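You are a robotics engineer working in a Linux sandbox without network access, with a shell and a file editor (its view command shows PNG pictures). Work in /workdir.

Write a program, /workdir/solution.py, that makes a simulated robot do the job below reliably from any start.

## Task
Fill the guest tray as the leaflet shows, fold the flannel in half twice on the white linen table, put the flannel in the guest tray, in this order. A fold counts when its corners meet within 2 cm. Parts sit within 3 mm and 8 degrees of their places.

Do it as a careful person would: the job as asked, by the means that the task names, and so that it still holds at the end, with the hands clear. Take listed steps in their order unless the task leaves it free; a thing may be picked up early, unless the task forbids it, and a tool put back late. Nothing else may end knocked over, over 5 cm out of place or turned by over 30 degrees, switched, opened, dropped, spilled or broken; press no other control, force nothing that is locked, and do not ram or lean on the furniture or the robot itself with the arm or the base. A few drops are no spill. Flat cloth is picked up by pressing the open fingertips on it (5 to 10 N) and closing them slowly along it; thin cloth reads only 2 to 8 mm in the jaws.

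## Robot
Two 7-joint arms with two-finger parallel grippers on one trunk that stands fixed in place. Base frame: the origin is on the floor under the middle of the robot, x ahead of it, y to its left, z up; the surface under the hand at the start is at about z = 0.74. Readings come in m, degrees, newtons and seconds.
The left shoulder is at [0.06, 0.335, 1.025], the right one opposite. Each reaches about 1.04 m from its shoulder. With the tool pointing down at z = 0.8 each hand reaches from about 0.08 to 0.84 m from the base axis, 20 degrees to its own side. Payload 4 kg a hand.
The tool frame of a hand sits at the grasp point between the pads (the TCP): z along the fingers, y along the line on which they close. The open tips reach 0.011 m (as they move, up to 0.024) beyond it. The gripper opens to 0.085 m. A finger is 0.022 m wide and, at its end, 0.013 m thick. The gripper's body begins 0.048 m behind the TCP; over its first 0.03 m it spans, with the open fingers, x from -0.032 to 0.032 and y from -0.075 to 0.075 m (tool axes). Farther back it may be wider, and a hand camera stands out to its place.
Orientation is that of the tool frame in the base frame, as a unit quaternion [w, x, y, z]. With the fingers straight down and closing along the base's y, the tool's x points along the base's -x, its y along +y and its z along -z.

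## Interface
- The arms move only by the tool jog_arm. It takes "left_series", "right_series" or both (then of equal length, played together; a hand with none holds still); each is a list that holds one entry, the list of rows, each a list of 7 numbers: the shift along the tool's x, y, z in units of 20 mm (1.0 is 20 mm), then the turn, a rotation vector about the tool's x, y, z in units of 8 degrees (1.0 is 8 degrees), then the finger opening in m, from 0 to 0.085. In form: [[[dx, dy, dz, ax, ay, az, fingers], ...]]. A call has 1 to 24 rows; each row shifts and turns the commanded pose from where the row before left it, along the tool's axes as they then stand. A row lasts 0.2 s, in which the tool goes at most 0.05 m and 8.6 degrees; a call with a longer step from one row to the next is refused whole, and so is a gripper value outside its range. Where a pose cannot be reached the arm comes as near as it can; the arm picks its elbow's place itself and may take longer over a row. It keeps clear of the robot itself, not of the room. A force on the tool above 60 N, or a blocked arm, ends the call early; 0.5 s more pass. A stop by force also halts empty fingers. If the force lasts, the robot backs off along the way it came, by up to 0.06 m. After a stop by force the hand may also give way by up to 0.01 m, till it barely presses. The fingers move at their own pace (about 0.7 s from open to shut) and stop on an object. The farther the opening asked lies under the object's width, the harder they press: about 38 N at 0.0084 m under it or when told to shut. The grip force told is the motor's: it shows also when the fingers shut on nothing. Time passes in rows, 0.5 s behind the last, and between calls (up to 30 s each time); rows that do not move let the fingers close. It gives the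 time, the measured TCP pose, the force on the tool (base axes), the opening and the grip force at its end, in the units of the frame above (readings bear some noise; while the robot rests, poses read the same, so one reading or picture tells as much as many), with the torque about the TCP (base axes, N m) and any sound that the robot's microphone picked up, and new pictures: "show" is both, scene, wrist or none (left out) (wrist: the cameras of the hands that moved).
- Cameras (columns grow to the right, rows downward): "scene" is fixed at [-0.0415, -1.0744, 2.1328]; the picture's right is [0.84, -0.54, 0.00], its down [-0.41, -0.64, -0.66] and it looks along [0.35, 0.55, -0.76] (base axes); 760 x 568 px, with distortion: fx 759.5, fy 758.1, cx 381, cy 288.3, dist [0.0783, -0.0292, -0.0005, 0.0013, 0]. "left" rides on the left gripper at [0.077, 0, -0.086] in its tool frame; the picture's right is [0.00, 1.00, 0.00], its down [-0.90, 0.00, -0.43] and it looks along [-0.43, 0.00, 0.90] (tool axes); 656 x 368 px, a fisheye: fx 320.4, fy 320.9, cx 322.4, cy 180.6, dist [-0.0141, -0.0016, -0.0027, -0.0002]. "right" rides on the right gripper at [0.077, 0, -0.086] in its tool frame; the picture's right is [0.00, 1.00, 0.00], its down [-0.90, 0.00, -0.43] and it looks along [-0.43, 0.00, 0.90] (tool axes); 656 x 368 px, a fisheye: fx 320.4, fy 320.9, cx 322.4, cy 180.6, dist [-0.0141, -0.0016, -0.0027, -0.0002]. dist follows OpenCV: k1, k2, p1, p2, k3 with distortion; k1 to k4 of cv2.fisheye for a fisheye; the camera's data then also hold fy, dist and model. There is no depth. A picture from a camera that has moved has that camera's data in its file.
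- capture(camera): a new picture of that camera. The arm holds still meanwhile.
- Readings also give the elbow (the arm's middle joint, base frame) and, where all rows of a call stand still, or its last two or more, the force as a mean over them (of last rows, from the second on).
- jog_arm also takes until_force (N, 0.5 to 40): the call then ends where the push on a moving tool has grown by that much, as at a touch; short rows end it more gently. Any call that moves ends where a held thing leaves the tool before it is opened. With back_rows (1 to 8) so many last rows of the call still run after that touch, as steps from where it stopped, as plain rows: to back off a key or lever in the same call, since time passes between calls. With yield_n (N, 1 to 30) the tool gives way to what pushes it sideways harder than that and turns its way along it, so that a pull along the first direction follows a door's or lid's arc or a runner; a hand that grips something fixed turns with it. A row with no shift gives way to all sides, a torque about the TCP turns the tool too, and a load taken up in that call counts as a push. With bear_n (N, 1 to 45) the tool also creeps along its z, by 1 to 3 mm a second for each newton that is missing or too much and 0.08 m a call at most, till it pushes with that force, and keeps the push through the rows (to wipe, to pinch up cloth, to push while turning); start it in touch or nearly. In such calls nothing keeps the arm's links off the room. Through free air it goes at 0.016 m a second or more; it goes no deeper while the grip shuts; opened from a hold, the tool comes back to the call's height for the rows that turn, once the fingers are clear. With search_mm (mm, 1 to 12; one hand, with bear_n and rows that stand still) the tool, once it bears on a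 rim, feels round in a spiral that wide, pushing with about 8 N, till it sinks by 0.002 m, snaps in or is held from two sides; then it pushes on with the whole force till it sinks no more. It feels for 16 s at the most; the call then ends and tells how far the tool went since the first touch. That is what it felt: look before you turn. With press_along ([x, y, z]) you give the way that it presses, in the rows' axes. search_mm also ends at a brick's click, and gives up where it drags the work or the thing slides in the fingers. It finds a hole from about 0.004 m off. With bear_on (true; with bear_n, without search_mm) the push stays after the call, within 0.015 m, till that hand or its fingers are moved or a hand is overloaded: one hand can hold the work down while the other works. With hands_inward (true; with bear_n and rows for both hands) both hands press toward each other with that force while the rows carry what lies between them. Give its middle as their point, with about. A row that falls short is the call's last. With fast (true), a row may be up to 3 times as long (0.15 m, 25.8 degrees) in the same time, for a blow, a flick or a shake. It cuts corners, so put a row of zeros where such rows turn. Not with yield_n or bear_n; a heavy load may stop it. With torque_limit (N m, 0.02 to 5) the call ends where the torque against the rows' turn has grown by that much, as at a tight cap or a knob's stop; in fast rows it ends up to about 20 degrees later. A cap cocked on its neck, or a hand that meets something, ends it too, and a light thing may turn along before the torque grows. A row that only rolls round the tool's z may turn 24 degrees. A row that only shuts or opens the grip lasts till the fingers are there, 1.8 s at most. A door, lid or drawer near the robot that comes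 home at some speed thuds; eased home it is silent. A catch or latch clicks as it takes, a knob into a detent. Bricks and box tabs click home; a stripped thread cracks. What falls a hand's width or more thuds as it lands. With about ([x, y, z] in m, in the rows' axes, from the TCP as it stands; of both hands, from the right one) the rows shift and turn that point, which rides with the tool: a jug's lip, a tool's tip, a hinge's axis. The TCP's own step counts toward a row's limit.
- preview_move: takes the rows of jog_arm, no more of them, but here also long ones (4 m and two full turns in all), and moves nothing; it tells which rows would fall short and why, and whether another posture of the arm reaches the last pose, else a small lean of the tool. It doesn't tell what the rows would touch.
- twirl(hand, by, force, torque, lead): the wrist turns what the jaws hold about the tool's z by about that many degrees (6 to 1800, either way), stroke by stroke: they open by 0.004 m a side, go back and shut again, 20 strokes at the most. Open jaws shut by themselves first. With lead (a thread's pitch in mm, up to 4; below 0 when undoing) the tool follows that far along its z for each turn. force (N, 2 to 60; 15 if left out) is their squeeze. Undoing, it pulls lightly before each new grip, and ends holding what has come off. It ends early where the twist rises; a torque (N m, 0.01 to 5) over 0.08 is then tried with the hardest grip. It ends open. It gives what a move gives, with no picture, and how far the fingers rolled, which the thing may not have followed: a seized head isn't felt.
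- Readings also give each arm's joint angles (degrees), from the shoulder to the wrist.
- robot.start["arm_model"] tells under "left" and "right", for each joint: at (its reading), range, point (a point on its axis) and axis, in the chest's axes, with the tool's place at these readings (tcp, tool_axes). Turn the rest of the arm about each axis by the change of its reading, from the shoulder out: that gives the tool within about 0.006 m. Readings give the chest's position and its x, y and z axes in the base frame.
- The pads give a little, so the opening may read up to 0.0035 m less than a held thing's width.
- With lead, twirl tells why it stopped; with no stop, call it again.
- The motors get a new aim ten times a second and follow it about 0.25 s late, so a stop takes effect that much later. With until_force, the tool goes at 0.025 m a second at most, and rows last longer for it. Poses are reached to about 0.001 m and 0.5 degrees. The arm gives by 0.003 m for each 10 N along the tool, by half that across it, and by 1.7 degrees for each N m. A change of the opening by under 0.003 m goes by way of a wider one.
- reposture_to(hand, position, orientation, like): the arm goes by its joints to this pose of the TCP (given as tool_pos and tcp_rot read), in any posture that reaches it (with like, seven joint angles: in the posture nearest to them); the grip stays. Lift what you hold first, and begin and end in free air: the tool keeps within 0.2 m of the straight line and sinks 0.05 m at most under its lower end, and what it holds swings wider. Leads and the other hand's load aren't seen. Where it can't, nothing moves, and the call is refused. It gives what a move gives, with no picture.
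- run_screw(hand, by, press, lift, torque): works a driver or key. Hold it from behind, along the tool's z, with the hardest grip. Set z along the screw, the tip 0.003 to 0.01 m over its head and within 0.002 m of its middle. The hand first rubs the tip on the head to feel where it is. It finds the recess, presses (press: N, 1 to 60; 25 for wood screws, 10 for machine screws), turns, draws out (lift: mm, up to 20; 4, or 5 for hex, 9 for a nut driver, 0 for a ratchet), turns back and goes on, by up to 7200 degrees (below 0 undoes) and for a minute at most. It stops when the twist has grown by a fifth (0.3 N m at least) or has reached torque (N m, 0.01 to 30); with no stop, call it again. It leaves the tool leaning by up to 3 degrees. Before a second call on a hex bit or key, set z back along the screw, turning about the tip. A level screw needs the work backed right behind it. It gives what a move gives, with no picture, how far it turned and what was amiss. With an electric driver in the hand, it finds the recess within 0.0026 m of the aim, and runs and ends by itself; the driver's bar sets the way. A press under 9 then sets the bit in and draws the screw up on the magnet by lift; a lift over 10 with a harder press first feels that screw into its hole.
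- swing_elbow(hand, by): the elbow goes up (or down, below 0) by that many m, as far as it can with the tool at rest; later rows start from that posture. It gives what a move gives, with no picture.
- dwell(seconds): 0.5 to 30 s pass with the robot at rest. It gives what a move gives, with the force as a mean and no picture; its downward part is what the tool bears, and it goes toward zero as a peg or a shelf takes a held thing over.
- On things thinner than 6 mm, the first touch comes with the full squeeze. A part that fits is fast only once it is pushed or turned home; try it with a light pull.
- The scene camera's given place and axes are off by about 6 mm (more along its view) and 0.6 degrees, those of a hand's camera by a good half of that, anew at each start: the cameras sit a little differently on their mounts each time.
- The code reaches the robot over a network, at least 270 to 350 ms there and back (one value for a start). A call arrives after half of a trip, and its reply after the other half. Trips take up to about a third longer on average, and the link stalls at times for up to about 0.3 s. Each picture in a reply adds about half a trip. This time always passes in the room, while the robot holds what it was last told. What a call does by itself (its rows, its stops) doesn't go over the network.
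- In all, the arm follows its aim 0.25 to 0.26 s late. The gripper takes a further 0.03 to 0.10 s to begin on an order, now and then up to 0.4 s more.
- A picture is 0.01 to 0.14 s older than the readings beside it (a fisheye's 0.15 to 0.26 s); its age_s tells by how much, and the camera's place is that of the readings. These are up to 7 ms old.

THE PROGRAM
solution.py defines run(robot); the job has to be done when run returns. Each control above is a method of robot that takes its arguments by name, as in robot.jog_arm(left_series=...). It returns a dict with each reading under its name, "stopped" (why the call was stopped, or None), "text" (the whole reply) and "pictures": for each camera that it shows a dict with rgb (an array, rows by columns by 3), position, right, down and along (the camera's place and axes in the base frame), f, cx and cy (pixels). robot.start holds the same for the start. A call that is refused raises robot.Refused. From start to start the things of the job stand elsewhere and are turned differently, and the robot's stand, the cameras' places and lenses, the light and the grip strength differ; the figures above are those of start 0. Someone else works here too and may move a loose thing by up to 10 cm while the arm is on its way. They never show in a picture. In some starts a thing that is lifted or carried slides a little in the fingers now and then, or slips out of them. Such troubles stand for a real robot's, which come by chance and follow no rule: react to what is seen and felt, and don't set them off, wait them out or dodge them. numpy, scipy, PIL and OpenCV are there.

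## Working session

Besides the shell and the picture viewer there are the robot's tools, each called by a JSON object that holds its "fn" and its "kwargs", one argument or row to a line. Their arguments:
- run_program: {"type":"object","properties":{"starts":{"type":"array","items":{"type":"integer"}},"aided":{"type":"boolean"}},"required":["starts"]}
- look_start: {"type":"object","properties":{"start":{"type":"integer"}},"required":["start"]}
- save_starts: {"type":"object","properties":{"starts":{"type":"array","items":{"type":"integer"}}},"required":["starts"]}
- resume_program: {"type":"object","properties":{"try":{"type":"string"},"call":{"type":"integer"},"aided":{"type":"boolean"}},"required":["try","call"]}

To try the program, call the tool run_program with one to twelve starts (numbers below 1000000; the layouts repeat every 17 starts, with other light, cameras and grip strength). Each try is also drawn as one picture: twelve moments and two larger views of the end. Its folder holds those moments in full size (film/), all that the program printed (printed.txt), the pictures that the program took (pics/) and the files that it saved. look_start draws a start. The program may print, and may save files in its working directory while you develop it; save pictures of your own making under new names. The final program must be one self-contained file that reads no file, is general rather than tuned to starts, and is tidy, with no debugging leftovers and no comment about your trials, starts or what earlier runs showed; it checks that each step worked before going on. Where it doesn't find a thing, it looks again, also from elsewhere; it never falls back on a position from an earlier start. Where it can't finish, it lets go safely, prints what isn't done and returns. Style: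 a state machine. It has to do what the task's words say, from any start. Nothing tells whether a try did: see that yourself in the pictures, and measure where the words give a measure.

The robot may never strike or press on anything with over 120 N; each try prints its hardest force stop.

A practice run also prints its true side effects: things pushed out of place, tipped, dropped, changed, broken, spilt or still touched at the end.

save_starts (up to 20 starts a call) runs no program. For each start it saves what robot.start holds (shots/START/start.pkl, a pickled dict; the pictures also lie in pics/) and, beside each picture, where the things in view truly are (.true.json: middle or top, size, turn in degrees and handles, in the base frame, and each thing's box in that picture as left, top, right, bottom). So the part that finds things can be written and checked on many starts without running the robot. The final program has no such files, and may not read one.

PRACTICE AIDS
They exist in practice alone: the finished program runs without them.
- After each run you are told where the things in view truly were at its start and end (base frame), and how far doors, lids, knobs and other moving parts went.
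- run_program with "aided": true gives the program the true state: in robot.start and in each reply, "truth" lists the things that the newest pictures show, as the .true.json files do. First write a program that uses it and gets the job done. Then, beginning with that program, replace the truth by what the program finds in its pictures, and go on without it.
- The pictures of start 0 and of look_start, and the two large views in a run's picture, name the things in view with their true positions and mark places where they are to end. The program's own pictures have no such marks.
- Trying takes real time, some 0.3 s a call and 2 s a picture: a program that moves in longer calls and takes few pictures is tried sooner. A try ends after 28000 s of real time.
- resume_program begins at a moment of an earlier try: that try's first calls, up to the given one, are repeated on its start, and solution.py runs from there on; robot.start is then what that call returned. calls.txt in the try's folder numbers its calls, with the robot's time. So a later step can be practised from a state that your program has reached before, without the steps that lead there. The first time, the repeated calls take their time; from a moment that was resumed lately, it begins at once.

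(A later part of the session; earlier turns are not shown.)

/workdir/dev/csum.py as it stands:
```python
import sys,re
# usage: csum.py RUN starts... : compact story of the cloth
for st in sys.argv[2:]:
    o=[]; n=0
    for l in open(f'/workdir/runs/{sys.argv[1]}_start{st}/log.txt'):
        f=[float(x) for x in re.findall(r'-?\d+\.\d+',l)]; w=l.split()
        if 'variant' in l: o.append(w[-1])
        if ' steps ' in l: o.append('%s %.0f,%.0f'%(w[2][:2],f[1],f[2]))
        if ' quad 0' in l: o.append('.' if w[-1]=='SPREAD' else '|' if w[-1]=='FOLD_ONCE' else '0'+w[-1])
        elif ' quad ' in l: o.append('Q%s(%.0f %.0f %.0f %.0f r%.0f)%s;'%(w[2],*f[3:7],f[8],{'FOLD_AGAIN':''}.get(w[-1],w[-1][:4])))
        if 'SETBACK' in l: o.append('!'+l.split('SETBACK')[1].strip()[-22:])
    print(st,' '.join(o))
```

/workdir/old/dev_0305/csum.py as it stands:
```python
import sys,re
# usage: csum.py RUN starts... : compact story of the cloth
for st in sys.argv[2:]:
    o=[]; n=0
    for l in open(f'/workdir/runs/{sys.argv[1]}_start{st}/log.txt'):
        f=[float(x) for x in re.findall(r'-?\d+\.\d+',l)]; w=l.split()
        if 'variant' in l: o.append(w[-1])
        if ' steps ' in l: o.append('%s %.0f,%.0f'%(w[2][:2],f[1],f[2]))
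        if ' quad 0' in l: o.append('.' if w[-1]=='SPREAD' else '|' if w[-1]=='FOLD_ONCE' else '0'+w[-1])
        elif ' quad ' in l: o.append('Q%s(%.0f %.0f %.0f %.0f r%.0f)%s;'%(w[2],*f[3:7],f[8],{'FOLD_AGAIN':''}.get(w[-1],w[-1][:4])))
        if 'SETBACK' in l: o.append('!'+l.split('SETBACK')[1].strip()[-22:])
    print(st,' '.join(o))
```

{"fn": "run_program", "kwargs": {
  "starts": [325,329,332,336,338,339,343,294,297,299,301,303],
  "aided": true
}}

```text
start 325: the program ran to its end; ended at 192 s after 57 calls; force stops 0; side effects: none; picture: runs/066_start325/film.png
truly, at the start (base frame, m): guest tray middle [0.564, -0.002, 0.754], turned 85.0 degrees; guest soap dish middle [0.614, -0.218, 0.753], turned 42.0 degrees; guest soap middle [0.561, -0.343, 0.751], turned 40.0 degrees; rinsing tumbler middle [0.478, -0.193, 0.783], turned -141.0 degrees; cotton pad jar middle [0.439, -0.388, 0.763], turned -78.0 degrees; jar lid middle [0.643, -0.324, 0.755], turned -17.0 degrees; small shampoo bottle middle [0.715, -0.203, 0.78], turned -87.0 degrees; small conditioner bottle middle [0.463, -0.317, 0.78], turned -45.0 degrees; small lotion bottle middle [0.772, -0.249, 0.78], turned -142.0 degrees; flannel middle [0.557, 0.397, 0.754]; white linen table top [0.685, 0.15, 0.74], turned 90.0 degrees; guest tray top [0.645, -0.008, 0.746], turned 85.0 degrees
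truly, at the end (base frame, m): guest tray middle [0.564, -0.002, 0.754], turned 85.0 degrees; guest soap dish middle [0.614, -0.218, 0.753], turned 42.0 degrees; guest soap middle [0.561, -0.343, 0.751], turned 40.0 degrees; rinsing tumbler middle [0.478, -0.193, 0.783], turned -141.0 degrees; cotton pad jar middle [0.439, -0.388, 0.763], turned -78.0 degrees; jar lid middle [0.643, -0.324, 0.755], turned -17.0 degrees; small shampoo bottle middle [0.715, -0.203, 0.78], turned -87.0 degrees; small conditioner bottle middle [0.463, -0.317, 0.78], turned -45.0 degrees; small lotion bottle middle [0.772, -0.249, 0.78], turned -142.0 degrees; flannel middle [0.592, 0.311, 0.749]; white linen table top [0.685, 0.15, 0.74], turned 90.0 degrees; guest tray top [0.645, -0.008, 0.746], turned 85.0 degrees; guest tray leaflet middle [0.892, 0.073, 0.873], turned -90.0 degrees

start 329: the program ran to its end; ended at 347 s after 106 calls; force stops 0; side effects: guest soap on the floor; guest jar on the floor; guest lid on the floor; guest shampoo on the floor; guest lotion on the floor; guest dish broken; picture: runs/066_start329/film.png
truly, at the start (base frame, m): guest tray middle [0.642, 0.013, 0.754], turned 64.0 degrees; guest soap dish middle [0.459, -0.218, 0.753], turned -20.0 degrees; guest soap middle [0.437, -0.306, 0.751], turned -32.0 degrees; rinsing tumbler middle [0.636, -0.408, 0.783], turned -144.0 degrees; cotton pad jar middle [0.551, -0.476, 0.763], turned 169.0 degrees; jar lid middle [0.734, -0.233, 0.755], turned 88.0 degrees; small shampoo bottle middle [0.51, -0.402, 0.78], turned 161.0 degrees; small conditioner bottle middle [0.801, -0.392, 0.78], turned 117.0 degrees; small lotion bottle middle [0.569, -0.191, 0.78], turned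 113.0 degrees; flannel middle [0.611, 0.334, 0.755]; white linen table top [0.735, 0.1, 0.74], turned 90.0 degrees; guest tray top [0.715, -0.022, 0.746], turned 64.0 degrees
truly, at the end (base frame, m): guest tray middle [0.642, 0.013, 0.754], turned 64.0 degrees; guest soap dish middle [-8.902, 6.097, -59.987], turned -20.0 degrees; guest soap middle [0.359, -0.782, 0.011], turned -60.0 degrees; cotton pad jar middle [0.353, -0.849, 0.023], turned -176.0 degrees; jar lid middle [0.348, -0.661, 0.016], turned -168.0 degrees; small conditioner bottle middle [0.8, -0.398, 0.78], turned 119.0 degrees; small lotion bottle middle [0.367, -0.995, 0.014], turned -92.0 degrees; flannel middle [0.601, -0.337, 0.743]; white linen table top [0.735, 0.1, 0.74], turned 90.0 degrees; guest tray top [0.715, -0.022, 0.746], turned 64.0 degrees

start 332: the program ran to its end; ended at 359 s after 114 calls; force stops 0; side effects: guest lid on the floor; guest shampoo on the floor; guest conditioner on the floor; guest dish broken; picture: runs/066_start332/film.png
truly, at the start (base frame, m): guest tray middle [0.563, 0.08, 0.754], turned -109.0 degrees; guest soap dish middle [0.417, -0.155, 0.753], turned -29.0 degrees; guest soap middle [0.649, -0.34, 0.751], turned 111.0 degrees; rinsing tumbler middle [0.567, -0.173, 0.783], turned -116.0 degrees; cotton pad jar middle [0.816, -0.243, 0.763], turned 41.0 degrees; jar lid middle [0.696, -0.204, 0.755], turned 172.0 degrees; small shampoo bottle middle [0.588, -0.357, 0.78], turned 9.0 degrees; small conditioner bottle middle [0.506, -0.325, 0.78], turned 112.0 degrees; small lotion bottle middle [0.412, -0.25, 0.78], turned 104.0 degrees; flannel middle [0.612, 0.394, 0.756]; white linen table top [0.685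, 0.15, 0.74], turned 90.0 degrees; guest tray top [0.486, 0.107, 0.746], turned -109.0 degrees
truly, at the end (base frame, m): guest tray middle [0.563, 0.08, 0.754], turned -109.0 degrees; guest soap dish middle [-8.954, 6.14, -59.989], turned -26.0 degrees; guest soap middle [0.536, -0.505, 0.751], turned 111.0 degrees; cotton pad jar middle [0.816, -0.243, 0.763], turned 41.0 degrees; jar lid middle [0.155, -1.112, 0.015], turned 23.0 degrees; small lotion bottle middle [0.458, -0.393, 0.754], turned 77.0 degrees; flannel middle [0.49, 0.115, 0.759]; white linen table top [0.685, 0.15, 0.74], turned 90.0 degrees; guest tray top [0.486, 0.107, 0.746], turned -109.0 degrees; guest tray leaflet middle [0.902, 0.098, 0.873], turned -91.0 degrees

start 336: the program ran to its end; ended at 356 s after 110 calls; force stops 0; side effects: guest dish on the floor; guest soap on the floor; guest lid on the floor; guest shampoo on the floor; guest conditioner on the floor; guest lotion on the floor; picture: runs/066_start336/film.png
truly, at the start (base frame, m): guest tray middle [0.595, 0.039, 0.754], turned -84.0 degrees; guest soap dish middle [0.552, -0.154, 0.753], turned 25.0 degrees; guest soap middle [0.481, -0.246, 0.751], turned 5.0 degrees; rinsing tumbler middle [0.667, -0.292, 0.783], turned 176.0 degrees; cotton pad jar middle [0.803, -0.337, 0.763], turned 59.0 degrees; jar lid middle [0.664, -0.151, 0.755], turned 85.0 degrees; small shampoo bottle middle [0.439, -0.484, 0.78], turned 57.0 degrees; small conditioner bottle middle [0.606, -0.287, 0.78], turned 85.0 degrees; small lotion bottle middle [0.549, -0.437, 0.78], turned 151.0 degrees; flannel middle [0.57, 0.368, 0.759]; white linen table top [0.685, 0.1, 0.74], turned 90.0 degrees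; guest tray top [0.514, 0.03, 0.746], turned -84.0 degrees; guest tray leaflet middle [0.919, 0.167, 0.873], turned -91.0 degrees
truly, at the end (base frame, m): guest tray middle [0.595, 0.039, 0.754], turned -84.0 degrees; guest soap middle [0.692, -0.614, 0.011], turned 81.0 degrees; cotton pad jar middle [0.803, -0.337, 0.763], turned 59.0 degrees; flannel middle [0.514, 0.042, 0.759]; white linen table top [0.685, 0.1, 0.74], turned 90.0 degrees; guest tray top [0.514, 0.03, 0.746], turned -84.0 degrees; guest tray leaflet middle [0.919, 0.167, 0.873], turned -91.0 degrees

start 338: the program ran to its end; ended at 378 s after 119 calls; force stops 0; side effects: guest dish on the floor; guest soap on the floor; guest shampoo on the floor; guest conditioner on the floor; guest lotion on the floor; picture: runs/066_start338/film.png
truly, at the start (base frame, m): guest tray middle [0.699, 0.113, 0.754], turned -93.0 degrees; guest soap dish middle [0.516, -0.235, 0.753], turned 79.0 degrees; guest soap middle [0.505, -0.367, 0.751], turned -49.0 degrees; rinsing tumbler middle [0.843, -0.156, 0.783], turned 173.0 degrees; cotton pad jar middle [0.93, -0.332, 0.763], turned 160.0 degrees; jar lid middle [0.754, -0.075, 0.755], turned 40.0 degrees; small shampoo bottle middle [0.444, -0.261, 0.78], turned -151.0 degrees; small conditioner bottle middle [0.555, -0.13, 0.78], turned 72.0 degrees; small lotion bottle middle [0.74, -0.235, 0.78], turned 146.0 degrees; flannel middle [0.628, 0.363, 0.757]; white linen table top [0.785, 0.15, 0.74], turned 90.0 degrees; guest tray top [0.618, 0.117, 0.746], turned -93.0 degrees
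truly, at the end (base frame, m): guest tray middle [0.699, 0.113, 0.754], turned -93.0 degrees; guest soap dish middle [0.345, -0.781, 0.013], turned 78.0 degrees; guest soap middle [0.255, -0.888, 0.011], turned -144.0 degrees; rinsing tumbler middle [0.843, -0.156, 0.783], turned 173.0 degrees; jar lid middle [0.784, -0.037, 0.755], turned 67.0 degrees; small shampoo bottle middle [0.355, -0.671, 0.014], turned 175.0 degrees; small lotion bottle middle [0.27, -0.719, 0.014], turned 15.0 degrees; flannel middle [0.622, 0.123, 0.758]; white linen table top [0.785, 0.15, 0.74], turned 90.0 degrees; guest tray top [0.618, 0.117, 0.746], turned -93.0 degrees; guest tray leaflet middle [1.011, 0.175, 0.873], turned -86.0 degrees

start 339: the program ran to its end; ended at 361 s after 120 calls; force stops 1, the hardest at 60 N; side effects: guest soap on the floor; guest jar on the floor; guest shampoo on the floor; guest conditioner on the floor; guest lotion on the floor; guest dish broken; picture: runs/066_start339/film.png
truly, at the start (base frame, m): guest tray middle [0.535, 0.115, 0.754], turned -100.0 degrees; guest soap dish middle [0.459, -0.232, 0.753], turned -102.0 degrees; guest soap middle [0.698, -0.357, 0.751], turned 136.0 degrees; rinsing tumbler middle [0.502, -0.332, 0.783], turned -87.0 degrees; cotton pad jar middle [0.776, -0.276, 0.763], turned 18.0 degrees; jar lid middle [0.41, -0.4, 0.755], turned 75.0 degrees; small shampoo bottle middle [0.479, -0.427, 0.78], turned -137.0 degrees; small conditioner bottle middle [0.674, -0.202, 0.78], turned 141.0 degrees; small lotion bottle middle [0.527, -0.133, 0.78], turned 55.0 degrees; flannel middle [0.526, 0.382, 0.755]; white linen table top [0.685, 0.15, 0.74], turned 90.0 degrees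; guest tray top [0.455, 0.129, 0.746], turned -100.0 degrees
truly, at the end (base frame, m): guest tray middle [0.535, 0.115, 0.754], turned -100.0 degrees; guest soap dish middle [-8.952, 6.147, -59.987], turned -102.0 degrees; guest soap middle [0.383, -0.759, 0.011], turned 136.0 degrees; rinsing tumbler middle [0.283, -0.869, 0.027], turned -36.0 degrees; cotton pad jar middle [0.185, -0.497, 0.024], turned 119.0 degrees; jar lid middle [0.393, -0.397, 0.755], turned 83.0 degrees; small shampoo bottle middle [1.019, -1.077, 0.014], turned -16.0 degrees; small conditioner bottle middle [-0.141, -0.941, 0.014], turned -81.0 degrees; small lotion bottle middle [-0.082, -0.968, 0.014], turned -165.0 degrees; flannel middle [0.458, 0.139, 0.759]; white linen table top [0.685, 0.15, 0.74], turned 90.0 degrees; guest tray top [0.455, 0.129, 0.746], turned -100.0 degrees; guest tray leaflet middle [0.912, 0.108, 0.873], turned -87.0 degrees

start 343: the program ran to its end; ended at 326 s after 106 calls; force stops 0; side effects: guest jar on the floor; guest lid on the floor; guest conditioner on the floor; guest lotion on the floor; picture: runs/066_start343/film.png
truly, at the start (base frame, m): guest tray middle [0.59, 0.012, 0.754], turned -111.0 degrees; guest soap dish middle [0.478, -0.322, 0.753], turned -70.0 degrees; guest soap middle [0.437, -0.191, 0.751], turned 3.0 degrees; rinsing tumbler middle [0.612, -0.239, 0.783], turned 103.0 degrees; cotton pad jar middle [0.374, -0.264, 0.763], turned -107.0 degrees; jar lid middle [0.667, -0.336, 0.755], turned 117.0 degrees; small shampoo bottle middle [0.59, -0.321, 0.78], turned -176.0 degrees; small conditioner bottle middle [0.685, -0.255, 0.78], turned 40.0 degrees; small lotion bottle middle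 [0.731, -0.402, 0.78], turned -11.0 degrees; flannel middle [0.492, 0.261, 0.759]; white linen table top [0.685, 0.1, 0.74], turned 90.0 degrees; guest tray top [0.515, 0.042, 0.746], turned -111.0 degrees
truly, at the end (base frame, m): guest tray middle [0.59, 0.012, 0.754], turned -111.0 degrees; guest soap dish middle [0.649, -0.326, 0.753], turned -86.0 degrees; guest soap middle [0.365, -0.773, 0.096], turned 16.0 degrees; rinsing tumbler middle [0.353, -0.787, 0.043], turned 104.0 degrees; small conditioner bottle middle [0.196, -0.654, 0.014], turned 5.0 degrees; small lotion bottle middle [0.318, -0.743, 0.014], turned -96.0 degrees; flannel middle [0.523, -0.323, 0.745]; white linen table top [0.685, 0.1, 0.74], turned 90.0 degrees; guest tray top [0.515, 0.042, 0.746], turned -111.0 degrees; guest tray leaflet middle [0.918, 0.04, 0.873], turned -93.0 degrees

start 294: the program ran to its end; ended at 247 s after 69 calls; force stops 0; side effects: none; picture: runs/066_start294/film.png
truly, at the start (base frame, m): guest tray middle [0.614, -0.087, 0.754], turned 75.0 degrees; guest soap dish middle [0.475, -0.342, 0.753], turned -18.0 degrees; guest soap middle [0.604, -0.548, 0.751], turned -155.0 degrees; rinsing tumbler middle [0.92, -0.328, 0.783], turned -111.0 degrees; cotton pad jar middle [0.573, -0.343, 0.763], turned 11.0 degrees; jar lid middle [0.742, -0.427, 0.755], turned -160.0 degrees; small shampoo bottle middle [0.798, -0.353, 0.78], turned -140.0 degrees; small conditioner bottle middle [0.646, -0.363, 0.78], turned 55.0 degrees; small lotion bottle middle [0.583, -0.422, 0.78], turned 169.0 degrees; flannel middle [0.592, 0.209, 0.755]; white linen table top [0.735, 0.0, 0.74], turned 90.0 degrees; guest tray top [0.692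, -0.107, 0.746], turned 75.0 degrees
truly, at the end (base frame, m): guest tray middle [0.614, -0.087, 0.754], turned 75.0 degrees; guest soap dish middle [0.475, -0.342, 0.753], turned -18.0 degrees; guest soap middle [0.604, -0.548, 0.751], turned -155.0 degrees; rinsing tumbler middle [0.92, -0.328, 0.783], turned -111.0 degrees; cotton pad jar middle [0.573, -0.343, 0.763], turned 11.0 degrees; jar lid middle [0.742, -0.427, 0.755], turned -160.0 degrees; small shampoo bottle middle [0.798, -0.353, 0.78], turned -140.0 degrees; small conditioner bottle middle [0.646, -0.363, 0.78], turned 55.0 degrees; small lotion bottle middle [0.583, -0.422, 0.78], turned 169.0 degrees; flannel middle [0.688, -0.122, 0.759]; white linen table top [0.735, 0.0, 0.74], turned 90.0 degrees; guest tray top [0.692, -0.107, 0.746], turned 75.0 degrees

start 297: the program ran to its end; ended at 297 s after 91 calls; force stops 0; side effects: none; picture: runs/066_start297/film.png
truly, at the start (base frame, m): guest tray middle [0.605, -0.124, 0.754], turned -72.0 degrees; guest soap dish middle [0.546, -0.336, 0.753], turned -160.0 degrees; guest soap middle [0.424, -0.413, 0.751], turned -66.0 degrees; rinsing tumbler middle [0.533, -0.446, 0.783], turned 99.0 degrees; cotton pad jar middle [0.413, -0.558, 0.763], turned 98.0 degrees; jar lid middle [0.834, -0.325, 0.755], turned -29.0 degrees; small shampoo bottle middle [0.353, -0.473, 0.78], turned 103.0 degrees; small conditioner bottle middle [0.667, -0.425, 0.78], turned 94.0 degrees; small lotion bottle middle [0.4, -0.347, 0.78], turned -89.0 degrees; flannel middle [0.503, 0.083, 0.757]; white linen table top [0.685, -0.05, 0.74], turned 90.0 degrees; guest tray top [0.528, -0.149, 0.746], turned -72.0 degrees
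truly, at the end (base frame, m): guest tray middle [0.605, -0.124, 0.754], turned -72.0 degrees; guest soap dish middle [0.546, -0.336, 0.753], turned -160.0 degrees; guest soap middle [0.424, -0.413, 0.751], turned -66.0 degrees; rinsing tumbler middle [0.533, -0.446, 0.783], turned 99.0 degrees; cotton pad jar middle [0.413, -0.558, 0.763], turned 98.0 degrees; jar lid middle [0.834, -0.325, 0.755], turned -29.0 degrees; small shampoo bottle middle [0.353, -0.473, 0.78], turned 103.0 degrees; small conditioner bottle middle [0.667, -0.425, 0.78], turned 94.0 degrees; small lotion bottle middle [0.4, -0.347, 0.78], turned -89.0 degrees; flannel middle [0.534, -0.153, 0.759]; white linen table top [0.685, -0.05, 0.74], turned 90.0 degrees; guest tray top [0.528, -0.149, 0.746], turned -72.0 degrees; guest tray leaflet middle [0.928, -0.029, 0.873], turned -90.0 degrees

start 299: the program ran to its end; ended at 252 s after 73 calls; force stops 0; side effects: none; picture: runs/066_start299/film.png
truly, at the start (base frame, m): guest tray middle [0.61, -0.04, 0.754], turned -89.0 degrees; guest soap dish middle [0.522, -0.211, 0.753], turned 70.0 degrees; guest soap middle [0.509, -0.37, 0.751], turned -166.0 degrees; rinsing tumbler middle [0.867, -0.32, 0.783], turned -167.0 degrees; cotton pad jar middle [0.567, -0.453, 0.763], turned -130.0 degrees; jar lid middle [0.689, -0.235, 0.755], turned -103.0 degrees; small shampoo bottle middle [0.772, -0.32, 0.78], turned 60.0 degrees; small conditioner bottle middle [0.581, -0.354, 0.78], turned 81.0 degrees; small lotion bottle middle [0.764, -0.406, 0.78], turned -88.0 degrees; flannel middle [0.645, 0.327, 0.756]; white linen table top [0.735, 0.1, 0.74], turned 90.0 degrees; guest tray top [0.529, -0.042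, 0.746], turned -89.0 degrees
truly, at the end (base frame, m): guest tray middle [0.61, -0.04, 0.754], turned -89.0 degrees; guest soap dish middle [0.522, -0.211, 0.753], turned 70.0 degrees; guest soap middle [0.509, -0.37, 0.751], turned -166.0 degrees; rinsing tumbler middle [0.867, -0.32, 0.783], turned -167.0 degrees; cotton pad jar middle [0.567, -0.453, 0.763], turned -130.0 degrees; jar lid middle [0.689, -0.235, 0.755], turned -103.0 degrees; small shampoo bottle middle [0.772, -0.32, 0.78], turned 60.0 degrees; small conditioner bottle middle [0.581, -0.354, 0.78], turned 81.0 degrees; small lotion bottle middle [0.764, -0.406, 0.78], turned -88.0 degrees; flannel middle [0.53, -0.051, 0.76]; white linen table top [0.735, 0.1, 0.74], turned 90.0 degrees; guest tray top [0.529, -0.042, 0.746], turned -89.0 degrees; guest tray leaflet middle [0.942, 0.031, 0.873], turned -99.0 degrees

start 301: the program ran to its end; ended at 245 s after 72 calls; force stops 0; side effects: none; picture: runs/066_start301/film.png
truly, at the start (base frame, m): guest tray middle [0.568, -0.06, 0.754], turned -103.0 degrees; guest soap dish middle [0.398, -0.266, 0.753], turned -120.0 degrees; guest soap middle [0.602, -0.375, 0.751], turned -165.0 degrees; rinsing tumbler middle [0.758, -0.338, 0.783], turned 121.0 degrees; cotton pad jar middle [0.669, -0.454, 0.763], turned 61.0 degrees; jar lid middle [0.521, -0.305, 0.755], turned 18.0 degrees; small shampoo bottle middle [0.382, -0.377, 0.78], turned 162.0 degrees; small conditioner bottle middle [0.594, -0.232, 0.78], turned -31.0 degrees; small lotion bottle middle [0.631, -0.302, 0.78], turned -95.0 degrees; flannel middle [0.569, 0.277, 0.757]; white linen table top [0.685, 0.05, 0.74], turned 90.0 degrees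; guest tray top [0.489, -0.043, 0.746], turned -103.0 degrees
truly, at the end (base frame, m): guest tray middle [0.568, -0.06, 0.754], turned -103.0 degrees; guest soap dish middle [0.398, -0.266, 0.753], turned -120.0 degrees; guest soap middle [0.602, -0.375, 0.751], turned -165.0 degrees; rinsing tumbler middle [0.758, -0.338, 0.783], turned 121.0 degrees; cotton pad jar middle [0.669, -0.454, 0.763], turned 61.0 degrees; jar lid middle [0.521, -0.305, 0.755], turned 18.0 degrees; small shampoo bottle middle [0.382, -0.377, 0.78], turned 162.0 degrees; small conditioner bottle middle [0.594, -0.232, 0.78], turned -31.0 degrees; small lotion bottle middle [0.631, -0.302, 0.78], turned -95.0 degrees; flannel middle [0.494, -0.047, 0.759]; white linen table top [0.685, 0.05, 0.74], turned 90.0 degrees; guest tray top [0.489, -0.043, 0.746], turned -103.0 degrees; guest tray leaflet middle [0.908, -0.036, 0.873], turned -89.0 degrees

start 303: the program ran to its end; ended at 257 s after 74 calls; force stops 0; side effects: none; picture: runs/066_start303/film.png
truly, at the start (base frame, m): guest tray middle [0.588, -0.033, 0.754], turned -90.0 degrees; guest soap dish middle [0.39, -0.198, 0.753], turned -8.0 degrees; guest soap middle [0.428, -0.448, 0.751], turned -154.0 degrees; rinsing tumbler middle [0.63, -0.338, 0.783], turned -85.0 degrees; cotton pad jar middle [0.748, -0.402, 0.763], turned 24.0 degrees; jar lid middle [0.48, -0.204, 0.755], turned -6.0 degrees; small shampoo bottle middle [0.627, -0.259, 0.78], turned 81.0 degrees; small conditioner bottle middle [0.528, -0.364, 0.78], turned 97.0 degrees; small lotion bottle middle [0.412, -0.337, 0.78], turned -82.0 degrees; flannel middle [0.63, 0.277, 0.755]; white linen table top [0.685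, 0.05, 0.74], turned 90.0 degrees; guest tray top [0.507, -0.034, 0.746], turned -90.0 degrees
truly, at the end (base frame, m): guest tray middle [0.588, -0.033, 0.754], turned -90.0 degrees; guest soap dish middle [0.39, -0.198, 0.753], turned -8.0 degrees; guest soap middle [0.428, -0.448, 0.751], turned -154.0 degrees; rinsing tumbler middle [0.63, -0.338, 0.783], turned -85.0 degrees; cotton pad jar middle [0.748, -0.402, 0.763], turned 24.0 degrees; jar lid middle [0.48, -0.204, 0.755], turned -6.0 degrees; small shampoo bottle middle [0.627, -0.259, 0.78], turned 81.0 degrees; small conditioner bottle middle [0.528, -0.364, 0.78], turned 97.0 degrees; small lotion bottle middle [0.412, -0.337, 0.78], turned -82.0 degrees; flannel middle [0.508, -0.042, 0.759]; white linen table top [0.685, 0.05, 0.74], turned 90.0 degrees; guest tray top [0.507, -0.034, 0.746], turned -90.0 degrees; guest tray leaflet middle [0.911, 0.155, 0.873], turned -91.0 degrees
```

```bash
cd /workdir; S="325 329 332 336 338 339 343 294 297 299 301 303"; python3 dev/csum.py 066 $S; python3 dev/f2tab.py 066 $S
```

```text
325 . !m has left the fingers . . .
329 . | in 11,42 Q1(270 134 267 133 r5)UNFO; . |
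332 . | in 8,2 ou 2,3 Q1(264 132 269 132 r4); ta 20,0 Q2(139 145 146 136 r8)SLID; ta 19,2 Q2(138 145 146 134 r9)STOW; tr 18,2 Q2(135 151 148 134 r9)INSP;
336 . | in 10,2 ou 2,4 Q1(266 132 269 133 r5); ta 20,0 Q2(135 135 146 136 r3)SLID; ta 20,0 Q2(136 138 147 134 r5)STOW; tr 18,0 Q2(134 142 148 136 r6)INSP;
338 . . | in 14,5 ou 0,4 Q1(263 130 274 133 r6); ta 17,14 Q2(133 137 146 132 r3)SLID; ta 16,13 Q2(134 138 147 132 r4)STOW; tr 18,5 Q2(139 139 151 134 r3)INSP;
339 . | in 13,0 ou 1,1 Q1(268 131 268 134 r4); ta 20,4 Q2(137 138 147 131 r4)SLID; ta 20,4 Q2(138 138 148 131 r4)STOW; tr 18,4 Q2(131 141 150 133 r4)INSP;
343 . . . .
294 . | ou 0,10 in 20,0 Q1(268 134 270 129 r9); ta 18,17 Q2(134 135 140 135 r5)SLID; ta 17,12 Q2(135 133 140 137 r5)STOW; tr 9,4 Q2(131 132 133 140 r3)INSP;
297 . . | ou 2,8 in 18,0 Q1(266 136 272 129 r10); ta 24,10 Q2(136 135 145 136 r5)SLID; ta 23,10 Q2(135 133 145 137 r5)STOW; tr 30,8 Q2(137 137 147 136 r5)INSP;
299 . | ou 0,19 in 16,2 Q1(265 130 268 132 r7); ta 16,10 Q2(135 135 142 136 r5)SLID; ta 16,8 Q2(136 133 141 137 r4)STOW; tr 14,6 Q2(130 138 146 138 r6)INSP;
301 . | ou 0,11 in 17,2 Q1(268 132 266 128 r5); ta 4,12 Q2(139 134 140 137 r4)SLID; ta 4,11 Q2(138 135 140 138 r3)STOW; tr 16,5 Q2(138 136 147 137 r2)INSP;
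303 . | ou 2,17 in 12,2 Q1(269 130 262 131 r8); ta 15,4 Q2(135 139 148 135 r5)SLID; ta 16,4 Q2(136 136 148 139 r6)STOW; tr 20,1 Q2(138 136 149 147 r11)INSP;
332  q0 r 5.7 yaw -3.7 p1 [4.1, 3.9] in  8, 2 out  2, 3 Q1 264 132 269 132 r gap 11.5 z 3.9 | ta 20, 0 Q2 139 145 146 136 r8 d 1,-65
336  q0 r 7.9 yaw -0.9 p1 [4.2, 4.0] in 10, 2 out  2, 4 Q1 266 132 269 133 r gap  8.9 z 3.8 | ta 20, 0 Q2 135 135 146 136 r3 d -1,-55
338  q0 r 6.6 yaw  1.2 p1 [4.4, 4.1] in 14, 5 out  0, 4 Q1 263 130 274 133 r gap  8.7 z 6.9 | ta 17,14 Q2 133 137 146 132 r3 d 2,-58
339  q0 r10.3 yaw  0.7 p1 [3.6, 5.1] in 13, 0 out  1, 1 Q1 268 131 268 134 r gap 10.4 z 4.4 | ta 20, 4 Q2 137 138 147 131 r4 d -1,-56
294  q0 r 4.1 yaw  1.9 p1 [3.3, 4.3] in 20, 0 out  0,10 Q1 268 134 270 129 l gap  7.6 z 7.0 | ta 18,17 Q2 134 135 140 135 r5 d -0,62
297  q0 r 4.5 yaw  0.9 p1 [4.1, 4.5] in 18, 0 out  2, 8 Q1 266 136 272 129 l gap 12.9 z 4.2 | ta 24,10 Q2 136 135 145 136 r5 d 2,67
299  q0 r 9.2 yaw -0.0 p1 [2.6, 4.4] in 16, 2 out  0,19 Q1 265 130 268 132 l gap  8.2 z 7.0 | ta 16,10 Q2 135 135 142 136 r5 d 1,62
301  q0 r 7.5 yaw  2.1 p1 [4.3, 4.5] in 17, 2 out  0,11 Q1 268 132 266 128 l gap 10.0 z 4.0 | ta  4,12 Q2 139 134 140 137 r4 d -3,69
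303  q0 r 7.8 yaw  9.3 p1 [4.1, 4.9] in 12, 2 out  2,17 Q1 269 130 262 131 l gap 12.9 z 5.1 | ta 15, 4 Q2 135 139 148 135 r5 d -16,64
```

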